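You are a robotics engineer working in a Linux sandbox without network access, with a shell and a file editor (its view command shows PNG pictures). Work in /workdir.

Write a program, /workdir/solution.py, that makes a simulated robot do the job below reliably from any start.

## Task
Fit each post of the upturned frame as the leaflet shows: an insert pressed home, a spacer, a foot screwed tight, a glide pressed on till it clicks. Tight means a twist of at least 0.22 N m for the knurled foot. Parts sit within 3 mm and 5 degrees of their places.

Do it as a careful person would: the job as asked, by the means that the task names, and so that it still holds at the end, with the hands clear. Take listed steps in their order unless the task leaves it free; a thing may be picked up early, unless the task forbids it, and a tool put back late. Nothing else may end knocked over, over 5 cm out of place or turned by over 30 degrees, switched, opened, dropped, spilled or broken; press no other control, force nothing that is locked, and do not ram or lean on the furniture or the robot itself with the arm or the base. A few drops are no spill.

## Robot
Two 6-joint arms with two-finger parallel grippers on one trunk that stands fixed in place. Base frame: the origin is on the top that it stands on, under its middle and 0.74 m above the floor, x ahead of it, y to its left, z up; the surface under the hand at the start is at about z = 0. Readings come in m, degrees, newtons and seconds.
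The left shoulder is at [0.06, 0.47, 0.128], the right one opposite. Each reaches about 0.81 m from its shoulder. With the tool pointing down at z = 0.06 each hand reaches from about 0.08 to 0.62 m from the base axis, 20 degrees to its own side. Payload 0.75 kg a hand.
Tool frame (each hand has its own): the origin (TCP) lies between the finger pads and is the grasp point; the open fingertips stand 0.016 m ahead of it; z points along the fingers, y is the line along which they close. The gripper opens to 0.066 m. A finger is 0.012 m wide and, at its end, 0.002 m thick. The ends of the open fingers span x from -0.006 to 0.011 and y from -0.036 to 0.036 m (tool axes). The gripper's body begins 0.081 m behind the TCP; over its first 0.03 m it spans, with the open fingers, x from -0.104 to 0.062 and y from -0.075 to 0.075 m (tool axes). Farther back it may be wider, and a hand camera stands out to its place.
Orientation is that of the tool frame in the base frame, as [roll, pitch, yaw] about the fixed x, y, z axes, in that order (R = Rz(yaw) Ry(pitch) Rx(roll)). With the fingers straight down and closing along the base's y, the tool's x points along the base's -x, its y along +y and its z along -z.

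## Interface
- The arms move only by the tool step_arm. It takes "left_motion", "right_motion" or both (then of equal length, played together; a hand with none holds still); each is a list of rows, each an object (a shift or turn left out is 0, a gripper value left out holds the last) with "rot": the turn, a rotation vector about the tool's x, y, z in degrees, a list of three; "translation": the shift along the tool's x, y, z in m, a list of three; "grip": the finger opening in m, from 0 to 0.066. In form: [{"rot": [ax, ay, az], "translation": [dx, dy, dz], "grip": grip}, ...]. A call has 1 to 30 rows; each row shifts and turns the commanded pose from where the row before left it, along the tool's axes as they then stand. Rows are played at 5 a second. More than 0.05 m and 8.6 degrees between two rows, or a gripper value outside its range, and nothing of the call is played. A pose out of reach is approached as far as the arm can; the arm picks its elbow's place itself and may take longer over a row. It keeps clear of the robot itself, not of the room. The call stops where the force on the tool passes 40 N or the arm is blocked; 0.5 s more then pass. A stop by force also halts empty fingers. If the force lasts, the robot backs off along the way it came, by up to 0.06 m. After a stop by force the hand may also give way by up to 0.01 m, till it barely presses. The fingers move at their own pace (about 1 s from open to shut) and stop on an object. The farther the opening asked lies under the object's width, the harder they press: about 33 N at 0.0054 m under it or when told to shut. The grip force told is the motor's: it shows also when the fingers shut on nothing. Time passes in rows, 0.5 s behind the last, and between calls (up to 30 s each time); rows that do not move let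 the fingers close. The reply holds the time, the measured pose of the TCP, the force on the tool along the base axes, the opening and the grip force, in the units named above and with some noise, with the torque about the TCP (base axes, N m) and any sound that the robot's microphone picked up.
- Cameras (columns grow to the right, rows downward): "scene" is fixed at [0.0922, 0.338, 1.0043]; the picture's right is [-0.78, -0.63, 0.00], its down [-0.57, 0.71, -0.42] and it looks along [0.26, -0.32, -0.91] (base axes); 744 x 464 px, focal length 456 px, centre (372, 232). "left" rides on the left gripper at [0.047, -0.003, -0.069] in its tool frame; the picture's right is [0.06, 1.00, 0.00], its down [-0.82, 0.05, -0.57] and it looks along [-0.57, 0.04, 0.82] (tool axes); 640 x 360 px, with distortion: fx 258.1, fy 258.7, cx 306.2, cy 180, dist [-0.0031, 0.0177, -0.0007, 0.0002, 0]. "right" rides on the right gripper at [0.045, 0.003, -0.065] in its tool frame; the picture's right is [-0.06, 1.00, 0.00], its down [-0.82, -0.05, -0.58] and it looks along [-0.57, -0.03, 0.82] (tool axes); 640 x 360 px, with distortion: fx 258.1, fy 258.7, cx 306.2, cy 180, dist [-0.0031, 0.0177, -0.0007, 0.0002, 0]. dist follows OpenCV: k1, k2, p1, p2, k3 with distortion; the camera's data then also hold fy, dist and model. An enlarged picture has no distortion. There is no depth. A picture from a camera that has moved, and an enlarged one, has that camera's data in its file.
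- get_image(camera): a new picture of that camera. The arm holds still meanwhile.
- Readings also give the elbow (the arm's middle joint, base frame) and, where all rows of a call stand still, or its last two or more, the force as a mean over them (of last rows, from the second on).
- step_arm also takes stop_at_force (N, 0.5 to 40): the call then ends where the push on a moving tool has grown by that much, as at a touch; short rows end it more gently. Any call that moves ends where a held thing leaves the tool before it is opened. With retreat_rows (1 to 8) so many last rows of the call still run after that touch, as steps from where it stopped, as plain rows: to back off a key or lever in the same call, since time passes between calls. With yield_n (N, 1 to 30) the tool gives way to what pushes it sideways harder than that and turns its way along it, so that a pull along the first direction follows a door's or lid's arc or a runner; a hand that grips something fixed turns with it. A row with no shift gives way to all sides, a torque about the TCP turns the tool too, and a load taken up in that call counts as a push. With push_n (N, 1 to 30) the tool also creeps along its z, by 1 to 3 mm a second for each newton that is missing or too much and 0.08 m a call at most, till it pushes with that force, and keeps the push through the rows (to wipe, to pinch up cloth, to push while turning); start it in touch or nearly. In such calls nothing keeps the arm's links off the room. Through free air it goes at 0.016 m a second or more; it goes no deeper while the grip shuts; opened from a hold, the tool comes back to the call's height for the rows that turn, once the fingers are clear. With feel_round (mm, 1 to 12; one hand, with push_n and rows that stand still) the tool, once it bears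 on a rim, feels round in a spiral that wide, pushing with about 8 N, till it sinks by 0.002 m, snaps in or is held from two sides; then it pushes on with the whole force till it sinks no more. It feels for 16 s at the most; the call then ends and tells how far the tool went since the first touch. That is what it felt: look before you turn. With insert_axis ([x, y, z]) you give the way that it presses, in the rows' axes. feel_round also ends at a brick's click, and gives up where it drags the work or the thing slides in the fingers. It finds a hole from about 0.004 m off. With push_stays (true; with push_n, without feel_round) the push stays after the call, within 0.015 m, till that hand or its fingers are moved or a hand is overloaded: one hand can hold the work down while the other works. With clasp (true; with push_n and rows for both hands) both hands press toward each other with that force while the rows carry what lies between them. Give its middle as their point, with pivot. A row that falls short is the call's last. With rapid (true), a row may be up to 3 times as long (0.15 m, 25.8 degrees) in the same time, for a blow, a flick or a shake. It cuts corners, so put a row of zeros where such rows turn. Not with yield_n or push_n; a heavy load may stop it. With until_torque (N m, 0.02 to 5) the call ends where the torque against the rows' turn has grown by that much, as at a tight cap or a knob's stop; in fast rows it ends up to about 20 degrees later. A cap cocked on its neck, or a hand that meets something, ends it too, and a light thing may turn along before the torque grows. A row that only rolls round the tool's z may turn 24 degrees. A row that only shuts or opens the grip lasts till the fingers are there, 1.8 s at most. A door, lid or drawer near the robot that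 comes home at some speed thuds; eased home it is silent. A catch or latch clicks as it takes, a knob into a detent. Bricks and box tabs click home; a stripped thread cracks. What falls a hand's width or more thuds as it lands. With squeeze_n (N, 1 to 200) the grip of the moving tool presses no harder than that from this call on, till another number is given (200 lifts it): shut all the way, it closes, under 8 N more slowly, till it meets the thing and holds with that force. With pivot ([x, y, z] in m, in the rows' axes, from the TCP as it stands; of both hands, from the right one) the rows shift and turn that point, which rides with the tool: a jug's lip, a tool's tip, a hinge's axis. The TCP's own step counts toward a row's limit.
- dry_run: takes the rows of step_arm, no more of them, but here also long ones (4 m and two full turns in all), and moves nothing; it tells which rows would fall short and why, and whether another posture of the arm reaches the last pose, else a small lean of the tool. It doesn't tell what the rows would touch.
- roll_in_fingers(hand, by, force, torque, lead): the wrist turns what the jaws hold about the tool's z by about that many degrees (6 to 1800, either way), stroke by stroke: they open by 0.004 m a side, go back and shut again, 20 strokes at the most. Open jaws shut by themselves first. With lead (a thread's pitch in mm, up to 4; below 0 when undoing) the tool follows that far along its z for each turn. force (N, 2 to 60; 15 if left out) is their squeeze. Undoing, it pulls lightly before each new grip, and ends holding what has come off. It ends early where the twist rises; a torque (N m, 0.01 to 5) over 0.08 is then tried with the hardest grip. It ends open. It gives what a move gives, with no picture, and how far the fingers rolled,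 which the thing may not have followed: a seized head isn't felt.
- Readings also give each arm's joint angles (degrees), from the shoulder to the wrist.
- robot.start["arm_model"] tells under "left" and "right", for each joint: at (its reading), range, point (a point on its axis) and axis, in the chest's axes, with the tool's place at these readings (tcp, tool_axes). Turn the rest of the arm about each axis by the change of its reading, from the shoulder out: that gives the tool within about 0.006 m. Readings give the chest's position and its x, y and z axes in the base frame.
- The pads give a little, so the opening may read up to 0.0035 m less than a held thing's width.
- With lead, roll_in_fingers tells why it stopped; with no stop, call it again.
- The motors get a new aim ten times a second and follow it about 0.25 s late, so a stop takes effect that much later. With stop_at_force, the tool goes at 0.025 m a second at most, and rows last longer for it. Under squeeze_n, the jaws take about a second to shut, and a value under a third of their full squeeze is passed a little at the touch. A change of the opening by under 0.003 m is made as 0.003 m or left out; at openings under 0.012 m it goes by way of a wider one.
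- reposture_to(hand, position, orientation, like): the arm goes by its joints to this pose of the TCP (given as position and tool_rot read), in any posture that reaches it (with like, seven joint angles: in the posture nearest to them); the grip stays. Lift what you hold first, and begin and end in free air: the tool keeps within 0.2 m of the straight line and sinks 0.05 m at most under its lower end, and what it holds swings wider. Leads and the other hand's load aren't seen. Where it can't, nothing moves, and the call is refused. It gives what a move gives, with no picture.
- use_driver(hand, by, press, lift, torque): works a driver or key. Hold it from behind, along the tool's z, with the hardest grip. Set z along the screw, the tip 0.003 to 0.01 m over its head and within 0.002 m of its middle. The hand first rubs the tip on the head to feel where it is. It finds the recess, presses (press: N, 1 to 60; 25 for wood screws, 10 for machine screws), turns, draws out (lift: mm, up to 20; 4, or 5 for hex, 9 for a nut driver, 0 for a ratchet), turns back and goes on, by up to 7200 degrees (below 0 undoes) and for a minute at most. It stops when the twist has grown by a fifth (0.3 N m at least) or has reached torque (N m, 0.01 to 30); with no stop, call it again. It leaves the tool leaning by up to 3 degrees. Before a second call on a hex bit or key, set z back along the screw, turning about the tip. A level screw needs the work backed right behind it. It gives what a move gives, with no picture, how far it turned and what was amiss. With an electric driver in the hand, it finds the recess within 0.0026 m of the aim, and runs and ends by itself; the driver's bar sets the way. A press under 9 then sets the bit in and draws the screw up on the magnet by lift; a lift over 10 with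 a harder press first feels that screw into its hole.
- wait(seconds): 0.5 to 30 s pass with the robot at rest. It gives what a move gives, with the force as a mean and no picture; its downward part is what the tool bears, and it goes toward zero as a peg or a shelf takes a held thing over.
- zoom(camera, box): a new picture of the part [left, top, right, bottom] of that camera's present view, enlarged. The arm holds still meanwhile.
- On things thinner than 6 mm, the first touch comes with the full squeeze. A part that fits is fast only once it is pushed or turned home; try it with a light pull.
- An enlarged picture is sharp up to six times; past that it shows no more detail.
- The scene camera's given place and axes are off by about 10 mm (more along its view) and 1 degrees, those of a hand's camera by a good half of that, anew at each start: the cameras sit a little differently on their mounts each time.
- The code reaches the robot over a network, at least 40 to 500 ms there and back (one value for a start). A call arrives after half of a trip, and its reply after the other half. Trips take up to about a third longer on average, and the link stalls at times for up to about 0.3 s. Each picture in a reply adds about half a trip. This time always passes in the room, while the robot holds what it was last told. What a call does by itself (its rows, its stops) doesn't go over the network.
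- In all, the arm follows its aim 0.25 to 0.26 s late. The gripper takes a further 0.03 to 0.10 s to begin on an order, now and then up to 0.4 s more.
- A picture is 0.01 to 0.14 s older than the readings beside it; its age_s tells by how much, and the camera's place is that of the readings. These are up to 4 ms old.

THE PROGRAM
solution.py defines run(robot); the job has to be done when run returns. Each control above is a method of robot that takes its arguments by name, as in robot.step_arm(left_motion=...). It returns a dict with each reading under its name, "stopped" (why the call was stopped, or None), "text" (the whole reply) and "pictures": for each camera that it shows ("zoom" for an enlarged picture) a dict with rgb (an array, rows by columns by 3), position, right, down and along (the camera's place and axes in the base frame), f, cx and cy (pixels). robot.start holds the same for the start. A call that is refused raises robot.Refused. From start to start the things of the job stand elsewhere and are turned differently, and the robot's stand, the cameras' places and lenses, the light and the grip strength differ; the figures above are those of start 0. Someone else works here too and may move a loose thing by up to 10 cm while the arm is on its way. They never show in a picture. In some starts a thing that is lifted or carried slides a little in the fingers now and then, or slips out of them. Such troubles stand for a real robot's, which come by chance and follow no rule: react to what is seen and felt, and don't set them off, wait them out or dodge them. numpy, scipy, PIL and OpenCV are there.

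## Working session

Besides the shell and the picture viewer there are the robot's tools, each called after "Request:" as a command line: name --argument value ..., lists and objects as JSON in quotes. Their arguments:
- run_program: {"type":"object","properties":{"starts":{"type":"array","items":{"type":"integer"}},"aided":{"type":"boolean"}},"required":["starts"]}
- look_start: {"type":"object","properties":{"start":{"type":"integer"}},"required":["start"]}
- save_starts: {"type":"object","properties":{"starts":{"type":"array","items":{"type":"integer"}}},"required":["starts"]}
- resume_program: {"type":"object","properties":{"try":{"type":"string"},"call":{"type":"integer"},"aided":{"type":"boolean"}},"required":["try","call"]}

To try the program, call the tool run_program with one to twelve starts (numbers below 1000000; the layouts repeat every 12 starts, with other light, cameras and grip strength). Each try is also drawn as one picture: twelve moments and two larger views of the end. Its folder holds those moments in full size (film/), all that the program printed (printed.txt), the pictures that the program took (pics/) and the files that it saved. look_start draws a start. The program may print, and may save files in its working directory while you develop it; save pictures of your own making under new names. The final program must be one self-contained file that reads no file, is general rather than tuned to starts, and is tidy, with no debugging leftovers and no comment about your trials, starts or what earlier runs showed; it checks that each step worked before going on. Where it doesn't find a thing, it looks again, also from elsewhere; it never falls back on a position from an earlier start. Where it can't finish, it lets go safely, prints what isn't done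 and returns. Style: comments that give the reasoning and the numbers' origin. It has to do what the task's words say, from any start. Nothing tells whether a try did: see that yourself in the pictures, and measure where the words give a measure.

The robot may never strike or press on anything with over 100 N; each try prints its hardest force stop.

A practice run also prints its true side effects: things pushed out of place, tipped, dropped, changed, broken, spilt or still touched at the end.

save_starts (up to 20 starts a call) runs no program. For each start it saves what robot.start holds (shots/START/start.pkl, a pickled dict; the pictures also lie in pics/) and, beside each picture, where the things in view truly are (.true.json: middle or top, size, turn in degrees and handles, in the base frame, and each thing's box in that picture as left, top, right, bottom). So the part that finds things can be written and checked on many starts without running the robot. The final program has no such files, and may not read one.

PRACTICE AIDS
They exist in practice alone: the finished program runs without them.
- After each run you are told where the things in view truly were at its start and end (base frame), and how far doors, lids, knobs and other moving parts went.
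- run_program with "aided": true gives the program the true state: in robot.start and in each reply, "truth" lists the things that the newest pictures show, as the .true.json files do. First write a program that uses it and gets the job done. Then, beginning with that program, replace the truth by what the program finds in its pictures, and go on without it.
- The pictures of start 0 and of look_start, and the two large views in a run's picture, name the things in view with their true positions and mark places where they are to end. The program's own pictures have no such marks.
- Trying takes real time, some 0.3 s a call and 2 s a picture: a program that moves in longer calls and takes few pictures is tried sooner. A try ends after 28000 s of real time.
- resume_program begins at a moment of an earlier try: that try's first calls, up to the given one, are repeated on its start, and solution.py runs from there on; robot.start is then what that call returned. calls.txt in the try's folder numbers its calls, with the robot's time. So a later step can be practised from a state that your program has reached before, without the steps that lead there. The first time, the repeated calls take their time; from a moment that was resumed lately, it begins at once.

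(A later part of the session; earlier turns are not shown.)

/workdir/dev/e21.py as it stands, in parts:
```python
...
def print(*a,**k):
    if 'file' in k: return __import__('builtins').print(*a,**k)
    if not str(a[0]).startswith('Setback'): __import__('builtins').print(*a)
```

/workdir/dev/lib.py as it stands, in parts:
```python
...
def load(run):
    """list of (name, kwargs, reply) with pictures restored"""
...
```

Request:
run_program --starts '[0,1,4,5,6,7]' --aided true

```text
start 0: the simulator could not run this start; take another

start 1: the program ran to its end; ended at 5234 s after 2237 calls; force stops 0; side effects: lf foot0 was dropped, not set down; picture: runs/023_start1/film.png
truly, at the start (base frame, m): upturned stool frame middle [0.231, 0.169, 0.06], turned 52.0 degrees; brass spacer middle [0.429, 0.297, 0.006], turned -26.0 degrees; brass spacer middle [0.483, 0.339, 0.006], turned 23.0 degrees; brass spacer middle [0.591, 0.392, 0.006], turned 144.0 degrees; brass spacer middle [0.457, 0.424, 0.006], turned -122.0 degrees; push-in insert middle [0.439, 0.141, 0.015], turned 13.0 degrees; knurled foot middle [0.289, -0.132, 0.024], turned -98.0 degrees; rubber glide middle [0.458, 0.078, 0.006], turned -163.0 degrees; push-in insert middle [0.336, 0.41, 0.015], turned -158.0 degrees; knurled foot middle [0.133, -0.141, 0.02], turned 54.0 degrees; rubber glide middle [0.523, -0.155, 0.006], turned 157.0 degrees; push-in insert middle [0.383, 0.499, 0.015], turned 175.0 degrees; knurled foot middle [0.202, -0.096, 0.02], turned -81.0 degrees; rubber glide middle [0.551, -0.299, 0.006], turned -35.0 degrees; push-in insert middle [0.241, 0.424, 0.015], turned -85.0 degrees; knurled foot middle [0.447, -0.044, 0.02],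 turned 23.0 degrees
truly, at the end (base frame, m): upturned stool frame middle [0.23, 0.17, 0.06], turned 52.0 degrees; brass spacer middle [0.248, 0.314, 0.132], turned 1.0 degrees; brass spacer middle [0.366, 0.223, 0.132], turned -175.0 degrees; brass spacer middle [0.214, 0.025, 0.132], turned -163.0 degrees; push-in insert middle [0.213, 0.025, 0.115], turned 52.0 degrees; knurled foot middle [0.366, 0.223, 0.14], turned -65.0 degrees; rubber glide middle [0.366, 0.223, 0.16], turned -105.0 degrees; push-in insert middle [0.247, 0.315, 0.115], turned 142.0 degrees; knurled foot middle [0.213, 0.025, 0.14], turned 33.0 degrees; rubber glide middle [0.094, 0.117, 0.16], turned -116.0 degrees; push-in insert middle [0.366, 0.223, 0.115], turned -128.0 degrees; knurled foot middle [0.247, 0.315, 0.14], turned -136.0 degrees; rubber glide middle [0.247, 0.315, 0.16], turned -104.0 degrees; push-in insert middle [0.094, 0.117, 0.115], turned -38.0 degrees; knurled foot middle [0.094, 0.117, 0.14], turned -47.0 degrees; rubber glide middle [0.213, 0.025, 0.16], turned 29.0 degrees

start 4: the program ran to its end; ended at 6324 s after 2438 calls; force stops 0; side effects: none; picture: runs/023_start4/film.png
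truly, at the start (base frame, m): upturned stool frame middle [0.312, 0.229, 0.06], turned -89.0 degrees; brass spacer middle [0.554, 0.518, 0.006], turned -83.0 degrees; brass spacer middle [0.435, 0.508, 0.006], turned 111.0 degrees; brass spacer middle [0.327, 0.439, 0.006], turned -56.0 degrees; brass spacer middle [0.234, 0.477, 0.006], turned 116.0 degrees; push-in insert middle [0.457, 0.56, 0.015], turned 176.0 degrees; knurled foot middle [0.466, 0.15, 0.02], turned 10.0 degrees; rubber glide middle [0.137, -0.076, 0.006], turned 177.0 degrees; push-in insert middle [0.476, 0.391, 0.015], turned 142.0 degrees; knurled foot middle [0.218, 0.026, 0.02], turned -7.0 degrees; rubber glide middle [0.539, -0.054, 0.006], turned -140.0 degrees; push-in insert middle [0.171, 0.323, 0.015], turned -35.0 degrees; knurled foot middle [0.138, 0.219, 0.02], turned 114.0 degrees; rubber glide middle [0.464, 0.286, 0.006], turned 43.0 degrees; push-in insert middle [0.243, 0.424, 0.015], turned -175.0 degrees; knurled foot middle [0.441, 0.027, 0.02], turned 150.0 degrees
truly, at the end (base frame, m): upturned stool frame middle [0.311, 0.229, 0.06], turned -89.0 degrees; brass spacer middle [0.24, 0.103, 0.132], turned 108.0 degrees; push-in insert middle [0.239, 0.102, 0.115], turned -178.0 degrees; knurled foot middle [0.389, 0.106, 0.14], turned -12.0 degrees; rubber glide middle [0.389, 0.106, 0.16], turned -166.0 degrees; push-in insert middle [0.389, 0.106, 0.115], turned 2.0 degrees; knurled foot middle [0.233, 0.352, 0.14], turned 13.0 degrees; rubber glide middle [0.383, 0.356, 0.16], turned 103.0 degrees; push-in insert middle [0.233, 0.352, 0.115], turned 91.0 degrees; knurled foot middle [0.383, 0.356, 0.14], turned 31.0 degrees; rubber glide middle [0.145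, -0.088, 0.006], turned 65.0 degrees; push-in insert middle [0.383, 0.356, 0.115], turned 92.0 degrees; knurled foot middle [0.144, 0.019, 0.015], turned -164.0 degrees; rubber glide middle [0.286, -0.021, 0.028], turned 75.0 degrees; short tube middle [0.285, -0.33, 0.013], turned 0.0 degrees; short tube middle [0.445, -0.33, 0.013], turned 0.0 degrees
Not done on post 1: glide.
Not done on post 2: foot, glide.

start 5: the program ran to its end; ended at 6326 s after 2755 calls; force stops 1, the hardest at 56 N; side effects: lf foot3 was dropped, not set down; picture: runs/023_start5/film.png
truly, at the start (base frame, m): upturned stool frame middle [0.332, 0.12, 0.06], turned -90.0 degrees; brass spacer middle [0.33, 0.371, 0.006], turned -10.0 degrees; brass spacer middle [0.472, 0.087, 0.006], turned -166.0 degrees; brass spacer middle [0.395, 0.38, 0.006], turned 64.0 degrees; brass spacer middle [0.222, 0.435, 0.006], turned 99.0 degrees; push-in insert middle [0.469, 0.427, 0.015], turned 177.0 degrees; knurled foot middle [0.139, 0.172, 0.02], turned -178.0 degrees; rubber glide middle [0.477, -0.131, 0.006], turned 125.0 degrees; push-in insert middle [0.313, 0.47, 0.015], turned -120.0 degrees; knurled foot middle [0.117, -0.21, 0.023], turned 83.0 degrees; rubber glide middle [0.472, -0.04, 0.006], turned 146.0 degrees; push-in insert middle [0.254, 0.346, 0.015], turned 7.0 degrees; knurled foot middle [0.326, -0.103, 0.02], turned -122.0 degrees; rubber glide middle [0.559, -0.151, 0.006], turned 84.0 degrees; push-in insert middle [0.195, 0.27, 0.015], turned -173.0 degrees; knurled foot middle [0.217, -0.183, 0.024], turned -93.0 degrees
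truly, at the end (base frame, m): upturned stool frame middle [0.33, 0.12, 0.06], turned -89.0 degrees; brass spacer middle [0.254, 0.244, 0.132], turned 61.0 degrees; brass spacer middle [0.409, -0.005, 0.138], turned -110.0 degrees; brass spacer middle [0.257, -0.006, 0.132], turned 6.0 degrees; push-in insert middle [0.257, -0.006, 0.115], turned -88.0 degrees; push-in insert middle [0.253, 0.244, 0.115], turned -89.0 degrees; knurled foot middle [0.257, -0.006, 0.14], turned 155.0 degrees; rubber glide middle [0.253, 0.244, 0.16], turned -169.0 degrees; push-in insert middle [0.407, -0.004, 0.115], turned -89.0 degrees; knurled foot middle [0.253, 0.244, 0.14], turned -24.0 degrees; rubber glide middle [0.257, -0.006, 0.16], turned 11.0 degrees; push-in insert middle [0.403, 0.246, 0.115], turned -89.0 degrees; knurled foot middle [0.102, -0.029, 0.02], turned -72.0 degrees; rubber glide middle [0.329, 0.248, 0.096], turned -15.0 degrees; short tube middle [0.285, -0.43, 0.013], turned 0.0 degrees; short tube middle [0.445, -0.43, 0.013], turned 0.0 degrees
Not done on post 3: foot, glide.
Not done on post 4: glide.

start 6: the program ran to its end; ended at 5080 s after 2108 calls; force stops 0; side effects: none; picture: runs/023_start6/film.png
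truly, at the start (base frame, m): upturned stool frame middle [0.323, 0.223, 0.06], turned -90.0 degrees; brass spacer middle [0.233, 0.424, 0.006], turned 39.0 degrees; brass spacer middle [0.655, 0.456, 0.006], turned -130.0 degrees; brass spacer middle [0.471, 0.345, 0.006], turned 166.0 degrees; brass spacer middle [0.516, 0.522, 0.006], turned -102.0 degrees; push-in insert middle [0.395, 0.471, 0.015], turned -5.0 degrees; knurled foot middle [0.139, 0.156, 0.02], turned 176.0 degrees; rubber glide middle [0.429, -0.024, 0.006], turned 77.0 degrees; push-in insert middle [0.259, 0.551, 0.015], turned 47.0 degrees; knurled foot middle [0.14, 0.017, 0.02], turned -89.0 degrees; rubber glide middle [0.442, -0.132, 0.006], turned -96.0 degrees; push-in insert middle [0.45, 0.538, 0.015], turned -62.0 degrees; knurled foot middle [0.462, 0.155, 0.02], turned 167.0 degrees; rubber glide middle [0.48, 0.071, 0.006], turned -173.0 degrees; push-in insert middle [0.393, 0.602, 0.015], turned 10.0 degrees; knurled foot middle [0.338, 0.016, 0.02], turned 65.0 degrees
truly, at the end (base frame, m): upturned stool frame middle [0.322, 0.224, 0.06], turned -90.0 degrees; brass spacer middle [0.247, 0.099, 0.132], turned 137.0 degrees; push-in insert middle [0.398, 0.348, 0.115], turned 0.0 degrees; knurled foot middle [0.247, 0.099, 0.14], turned -171.0 degrees; rubber glide middle [0.398, 0.348, 0.16], turned -162.0 degrees; push-in insert middle [0.248, 0.348, 0.126], turned 90.0 degrees; knurled foot middle [0.398, 0.348, 0.14], turned -137.0 degrees; rubber glide middle [0.247, 0.099, 0.16], turned -65.0 degrees; push-in insert middle [0.247, 0.099, 0.115], turned 179.0 degrees; knurled foot middle [0.397, 0.098, 0.14], turned 73.0 degrees; rubber glide middle [0.477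, 0.071, 0.006], turned -175.0 degrees; push-in insert middle [0.397, 0.098, 0.115], turned 180.0 degrees; knurled foot middle [0.36, 0.028, 0.015], turned 170.0 degrees; rubber glide middle [0.397, 0.098, 0.16], turned 0.0 degrees; short tube middle [0.285, -0.33, 0.013], turned 0.0 degrees; short tube middle [0.445, -0.33, 0.013], turned 0.0 degrees
Not done on post 1: insert, spacer, foot, glide.

start 7: the simulator could not run this start; take another
```

```bash
cd /workdir; ls -d runs/023*; for s in 0 1 4 5 6 7; do d=runs/023_start$s; [ -f $d/out.txt ] && echo "== $s drops $(grep -c DROP $d/out.txt) $(tail -n1 $d/out.txt | cut -c1-80)" && grep TROUBLE $d/out.txt | grep -v purpose | cut -d' ' -f3- | sed 's/[0-9]\+/N/' | sort | uniq -c | sort -rn; done
```

```text
runs/023_start0
runs/023_start1
runs/023_start4
runs/023_start5
runs/023_start6
runs/023_start7
== 0 drops 10 TROUBLE 1011 no place was found to set the foot down
    119 no place was found to set the foot down
      5 the foot is no longer where it was
      2 the foot is not on its post
      1 the spacer lies differently now
      1 the spacer is not on its post
      1 the left hand met something N mm too early
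      1 the hands cannot meet to turn the foot over
== 1 drops 22 end 2237 5234.2 5925 422 343
      4 the spacer is not on its post
      3 the right hand was sent where it cannot go
      2 the foot has slipped out of the fingers
      1 the spacer has slipped out of the fingers
      1 the insert is no longer where it was
      1 the glide lies differently now
      1 the glide is not on its post
      1 the glide has slipped out of the fingers
      1 the foot lies differently now
      1 the fingers closed to N mm, not on the insert
      1 no spacer was found
== 4 drops 21 end 2438 6324.3 7800 1378 352
     29 the right hand met something N mm too early
      9 the glide lies differently now
      7 the left hand met something N mm too early
      7 the foot is no longer where it was
      4 the foot is not on its post
      3 the glide is no longer where it was
      3 no foot was found
      2 the left hand was sent where it cannot go
      1 the left camera does not make out the glide in the other hand
      1 the hands cannot meet to turn the foot over
      1 the glide is not on its post
      1 the glide has slipped out of the fingers
      1 the fingers closed to N mm, not on the glide
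== 5 drops 31 end 2755 6326.2 7271 897 423
     15 the foot lies differently now
     14 the foot is no longer where it was
      9 the right hand met something N mm too early
      9 the glide is no longer where it was
      6 the glide is not on its post
      3 the glide lies differently now
      3 no glide was found
      2 the left hand met something N mm too early
      2 the insert is not on its post
      2 the foot is not on its post
      2 no hand can get at the glide
      1 the spacer is not on its post
      1 the left hand was sent where it cannot go
      1 the insert lies differently now
      1 the hands cannot meet to turn the glide over
      1 the hands cannot meet to turn the foot over
      1 the foot has not stayed where it was set down
== 6 drops 25 end 2108 5079.9 5385 475 376
      6 the spacer lies differently now
      6 the right hand met something N mm too early
      5 the insert is not on its post
      3 the spacer has slipped out of the fingers
      3 no insert was found
      2 the insert is no longer where it was
      1 the spacer is not on its post
      1 the spacer is no longer where it was
      1 the left hand met something N mm too early
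      1 the glide is not on its post
      1 the foot is no longer where it was
== 7 drops 14 TROUBLE 1376 no place was found to set the foot down
    126 no place was found to set the foot down
      3 the spacer is not on its post
      3 the insert is not on its post
      2 the left hand was sent where it cannot go
      2 the left hand met something N mm too early
      1 the insert is no longer where it was
      1 the hands cannot meet to turn the insert over
      1 the hands cannot meet to turn the foot over
      1 the foot is not on its post
      1 the foot is no longer where it was
      1 the foot has not stayed where it was set down
      1 the fingers closed to N mm, not on the insert
```

```bash
cd /workdir; c(){ sed -e 's/np.float[0-9]*//g' | cut -c1-170; }; for s in 0 7; do f=runs/023_start$s/out.txt; n=$(grep -n -m1 "cannot meet to turn the foot" $f | cut -d: -f1); echo "== $s"; sed -n "$((n-12)),$((n+6))p" $f | c; done;  grep -B4 -A3 "cannot meet" runs/023_start[45]/out.txt | cut -d- -f2- | c | grep -e take -e TROUBLE -e spot
```

```text
== 0
 choose [[175], [171]] [39, 40]
TROUBLE 911 the foot is no longer where it was
 choose [[80], [80]] [39, 40]
 take 959 foot left [450. 213.  12.] 160 30 11 1.58 [ 0.6 -1.5 -1.9] 177.7
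   cdt 3 [1.3 1.  0.7] -1.3
  gripped 0.0403 33.1
DROP 967 foot [479. 211. 132.]
TROUBLE 968 the foot was dropped on purpose
 choose [[75], [75]] [39, 40]
 take 980 foot left [473. 266.  18.] 75 25 11 1.27 [-0.8 -0.6  1.5] 54.8
   cdt 1 [-0.1  0.9  0.4] 0.4
  gripped 0.0403 32.8
TROUBLE 985 the hands cannot meet to turn the foot over
  load 989 0.79 206 [-0.3  0.2  0.   0.1  0.7  0.6]
  spot [428. 420.] 4 0.0
DROP 992 foot [413. 423.  38.]
TROUBLE 993 the foot was dropped on purpose
 choose [[51], [51]] [39, 40]
 take 1003 foot left [413. 423.  19.] 55 1 11 1.66 [-0.7 -0.1  0. ] 53.6
== 7
   at [-0.6 -0.1 -1.4]
  gripped 0.0403 32.5
    ! 1286 None stopped in row 4 (left hand): the torque grew by the amount asked; the commanded pose is now the measured one
   stroke 1286 2 1443 [-6.  -5.7  0.3] [-0.2, 0.0, 1.8] [0.03, 0.04, -0.48]
  post 1293 0.9 326 [ 0.2 -0.5  0.5  0.  -0.1  0. ]
  top 1293 foot ((0.85), (0.95), [0.1, 0.1, -0.5, 0.1]) ((0.85), (0.95), [0.1, 0.5, 0.0, 0.3]) [('s', [260, 238, 132], 180), ('i', [259, 238, 115], 0), ('f', [259, 238, 1
  match 0.95
CK 1293
 choose [[76]] [44]
 take 1302 foot left [354. 179.  20.] 65 26 11 1.27 [-1.  -0.2 -0.9] 55.2
   cdt 4 [-4.3 -2.5  0.2] 0.7
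  gripped 0.0403 33.2
TROUBLE 1310 the hands cannot meet to turn the foot over
  load 1314 0.78 209 [-4.8 -0.5 -2.2 -0.6  1.  -1.2]
  spot [428. 455.] 2 0.0
DROP 1317 foot [411. 458.  34.]
   cdt 3 [-0.3  0.8  2.5] 2.8
TROUBLE 1326 the foot has not stayed where it was set down
 choose [[57]] [44]
 take 974 foot left [436. 176.  20.] 80 11 11 1.36 [-0.1  1.8  0. ] 56.6
runs/023_start4/out.txt:TROUBLE 980 the hands cannot meet to turn the foot over
  spot [421. 471.] 11 0.0
 take 1683 foot left [362. 162.  17.] 65 62 11 1.31 [2.4 0.1 2.5] 94.4
runs/023_start5/out.txt:TROUBLE 1689 the hands cannot meet to turn the foot over
  spot [433. 420.] 8 0.0
 take 2287 glide left [382. 187.  19.] 70 27 11 1.9 [-0.2 -0.9  0.2] 90.8
runs/023_start5/out.txt:TROUBLE 2293 the hands cannot meet to turn the glide over
  spot [411. 420.] 5 0.0
```

```bash
cd /workdir; cat > /tmp/w/seq.py <<'E'
import sys,pickle,re,numpy as np
run,a,b=sys.argv[1],int(sys.argv[2]),int(sys.argv[3]); L=[]
with open(f'/workdir/runs/{run}/rec.pkl','rb') as f:
    while True:
        try: L.append(pickle.load(f))
        except Exception: break
n0=0
try: n0=max(0,int(open(f'/workdir/runs/{run}/calls.txt').read().strip().split('\n')[-1].split()[0])-len(L)+1) if len(sys.argv)>4 else 0
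except Exception: pass
kind=None; last=None; line=''
for ln in open(f'/workdir/runs/{run}/out.txt'):
    ln=re.sub(r'np\.float\d+','',ln.strip()); w=ln.split()
    if not w or w[0] not in('take','TROUBLE','DROP','nudge','meet','CK','over'): continue
    n=int(w[1])
    if w[0] in('take','DROP'): kind=w[2]
    if not a<=n<=b or 'purpose' in ln: continue
    tr=next((L[i][2]['truth'] for i in range(min(n-n0,len(L)-1),0,-1) if L[i][2].get('truth')),[])
    ts=[([round(c*1e3) for c in t['centre']],t.get('tilt')) for t in tr if kind and kind in t['name'] and not any(abs(t['centre'][2]-z)<.001 for z in(.115,.132,.14,.16))]
    ln=re.sub(r'\s+',' ',ln).replace('[ ','[').replace('TROUBLE','T').replace('the ','').replace('. ',' ')
    if w[0] in('meet','over'): ln=' '.join(w[:2])
    print(ln[:95],ts if ts!=last and w[0] in('take','TROUBLE') else ''); last=ts if w[0] in('take','TROUBLE') else last
E
python /tmp/w/seq.py 023_start4 900 2500 | awk 'NR<75' 
```

```text
T 920 foot is no longer where it was [([443, 161, 15], 54), ([144, 19, 15], 54)]
take 929 foot right [475 -206 21.] 90 2 22 1.2 [-0.4 1.7 -2 ] 96.4 
T 931 right hand met something 17 mm too early 
T 937 foot is no longer where it was 
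take 955 foot left [432 164 20.] 180 -13 22 1.36 [-1.1 -2.7 1.7] 54.7 
nudge 955 -13 [-17 -24 -16.] [18 24 0.] 160 
T 958 left hand met something 6 mm too early [([449, 164, 15], 54), ([144, 19, 15], 54)]
T 965 foot is no longer where it was [([449, 186, 15], 54), ([144, 19, 15], 54)]
take 974 foot left [436 176 20.] 80 11 11 1.36 [-0.1 1.8 0 ] 56.6 
T 980 hands cannot meet to turn foot over [([479, 199, 80], 53), ([144, 19, 15], 54)]
take 998 foot left [408 457 19.] 90 14 22 1.27 [-1.4 -1.8 -1.2] 57.3 [([419, 468, 15], 54), ([144, 19, 15], 54)]
meet 1013 
CK 1039 
take 1045 foot left [125 71 27.] 0 2 22 1.71 [-1.5 1.6 1 ] 0.6 [([134, 76, 20], 0), ([144, 19, 15], 54)]
over 1057 
CK 1064 
CK 1141 
T 1189 no foot was found [([144, 19, 15], 54)]
T 1195 foot is not on its post 
T 1207 foot is no longer where it was 
T 1232 foot is no longer where it was 
T 1276 no foot was found 
T 1282 foot is not on its post 
T 1334 no foot was found 
take 1340 glide left [457 281 6.] 0 5 22 1.95 [-0.8 -0.7 0.9] 0.1 [([137, -76, 6], 0), ([539, -54, 6], 0), ([464, 286, 6], 0)]
DROP 1347 glide [349 312 215.] 
T 1355 glide is not on its post [([137, -76, 6], 0), ([539, -54, 6], 0), ([348, 308, 6], 180)]
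take 1362 glide right [531 -59 6.] 160 6 22 1.95 [0.4 -1.2 0.1] 0.4 
T 1362 glide lies differently now 
take 1368 glide right [531 -60 6.] 20 5 22 1.96 [0.1 0.1 -0 ] 0.3 
T 1380 right hand met something 19 mm too early [([137, -76, 6], 0), ([306, -56, 28], 0), ([348, 308, 6], 180)]
T 1387 right hand met something 19 mm too early [([137, -76, 6], 0), ([305, -57, 28], 0), ([348, 308, 6], 180)]
T 1394 right hand met something 19 mm too early [([137, -76, 6], 0), ([306, -56, 28], 1), ([348, 308, 6], 180)]
T 1401 right hand met something 19 mm too early [([137, -76, 6], 0), ([307, -56, 28], 1), ([348, 308, 6], 180)]
T 1408 right hand met something 19 mm too early [([137, -76, 6], 0), ([307, -54, 28], 1), ([348, 308, 6], 180)]
T 1415 right hand met something 18 mm too early [([137, -76, 6], 0), ([307, -55, 28], 0), ([348, 308, 6], 180)]
T 1422 right hand met something 19 mm too early [([137, -76, 6], 0), ([309, -55, 28], 0), ([348, 308, 6], 180)]
T 1429 right hand met something 19 mm too early [([137, -76, 6], 0), ([308, -54, 28], 1), ([348, 308, 6], 180)]
T 1436 right hand met something 20 mm too early [([137, -76, 6], 0), ([307, -54, 28], 1), ([348, 308, 6], 180)]
T 1443 right hand met something 19 mm too early 
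take 1463 glide right [160 -243 6.] 0 0 22 1.94 [-0.1 1.6 1.1] 0.2 [([137, -76, 6], 0), ([169, -236, 6], 0), ([348, 308, 6], 180)]
CK 1483 
take 1488 glide right [429 -75 6.] 0 0 22 1.94 [-1.1 -1.1 0.7] 0.1 [([137, -76, 6], 0), ([133, 77, 6], 0), ([348, 308, 6], 180)]
T 1501 right hand met something 19 mm too early 
take 1519 glide right [159 -245 7.] 0 0 22 1.91 [-0 -0 0.2] 0.0 
T 1532 right hand met something 19 mm too early 
take 1551 glide right [160 -246 7.] 0 0 22 1.91 [-0.3 0.2 -0 ] 0.1 
DROP 1558 glide [231 -85 106.] 
take 1568 glide left [126 -81 5.] 10 3 22 1.92 [-1.6 2.6 0.1] 0.4 [([136, -75, 6], 0), ([133, 77, 6], 0), ([348, 308, 6], 180)]
over 1582 
CK 1587 
CK 1607 
take 1611 glide left [125 72 6.] 0 2 22 1.98 [-1.3 2 -0 ] 0.1 [([133, 77, 6], 0), ([348, 308, 6], 180)]
over 1623 
CK 1629 
CK 1648 
take 1657 glide right [154 -104 6.] 180 0 22 2.1 [1.2 -3 0.9] 179.3 [([348, 308, 6], 180)]
DROP 1663 glide [149 -86 87.] 
take 1675 glide left [169 -89 19.] 90 2 22 1.98 [-0.4 -0.5 -0.4] 91.5 
DROP 1682 glide [345 46 237.] 
take 1697 glide right [514 -42 6.] 30 6 22 1.92 [-0.5 -1.1 -0 ] 0.8 
T 1709 right hand met something 19 mm too early 
take 1729 glide right [160 -244 6.] 0 0 22 1.88 [-0.5 1.4 1.1] 0.1 
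DROP 1741 glide [307 -68 40.] 
T 1742 right hand met something 19 mm too early 
take 1760 glide right [160 -245 7.] 0 0 22 1.88 [-0.1 0.1 0.1] 0.1 
T 1772 right hand met something 19 mm too early 
take 1789 glide right [160 -245 7.] 0 0 22 1.9 [-0.1 -0 0.2] 0.1 
DROP 1800 glide [301 -68 40.] 
T 1802 right hand met something 19 mm too early 
take 1820 glide right [160 -245 7.] 0 0 22 1.87 [-0 0.3 0.1] 0.1 
DROP 1827 glide [237 -85 100.] 
take 1838 glide right [221 -138 6.] 0 0 22 1.45 [7.6 1.1 0.3] 180.0 
T 1838 glide lies differently now 
```

```bash
cd /workdir; wc -l dev/src/*; ls runs | tail -20
```

```text
    97 dev/src/10_geometry.py
   194 dev/src/20_shapes.py
   207 dev/src/30_view.py
   311 dev/src/40_arm.py
   137 dev/src/50_room.py
   367 dev/src/60_survey.py
   197 dev/src/65_parts.py
   342 dev/src/70_hands.py
   480 dev/src/80_job.py
  2332 total
018_start11
018_start2
018_start3
018_start7
018_start8
019_start3
020_start10
020_start11
020_start2
020_start3
020_start8
020_start9
021_start9
022_start9
023_start0
023_start1
023_start4
023_start5
023_start6
023_start7
```

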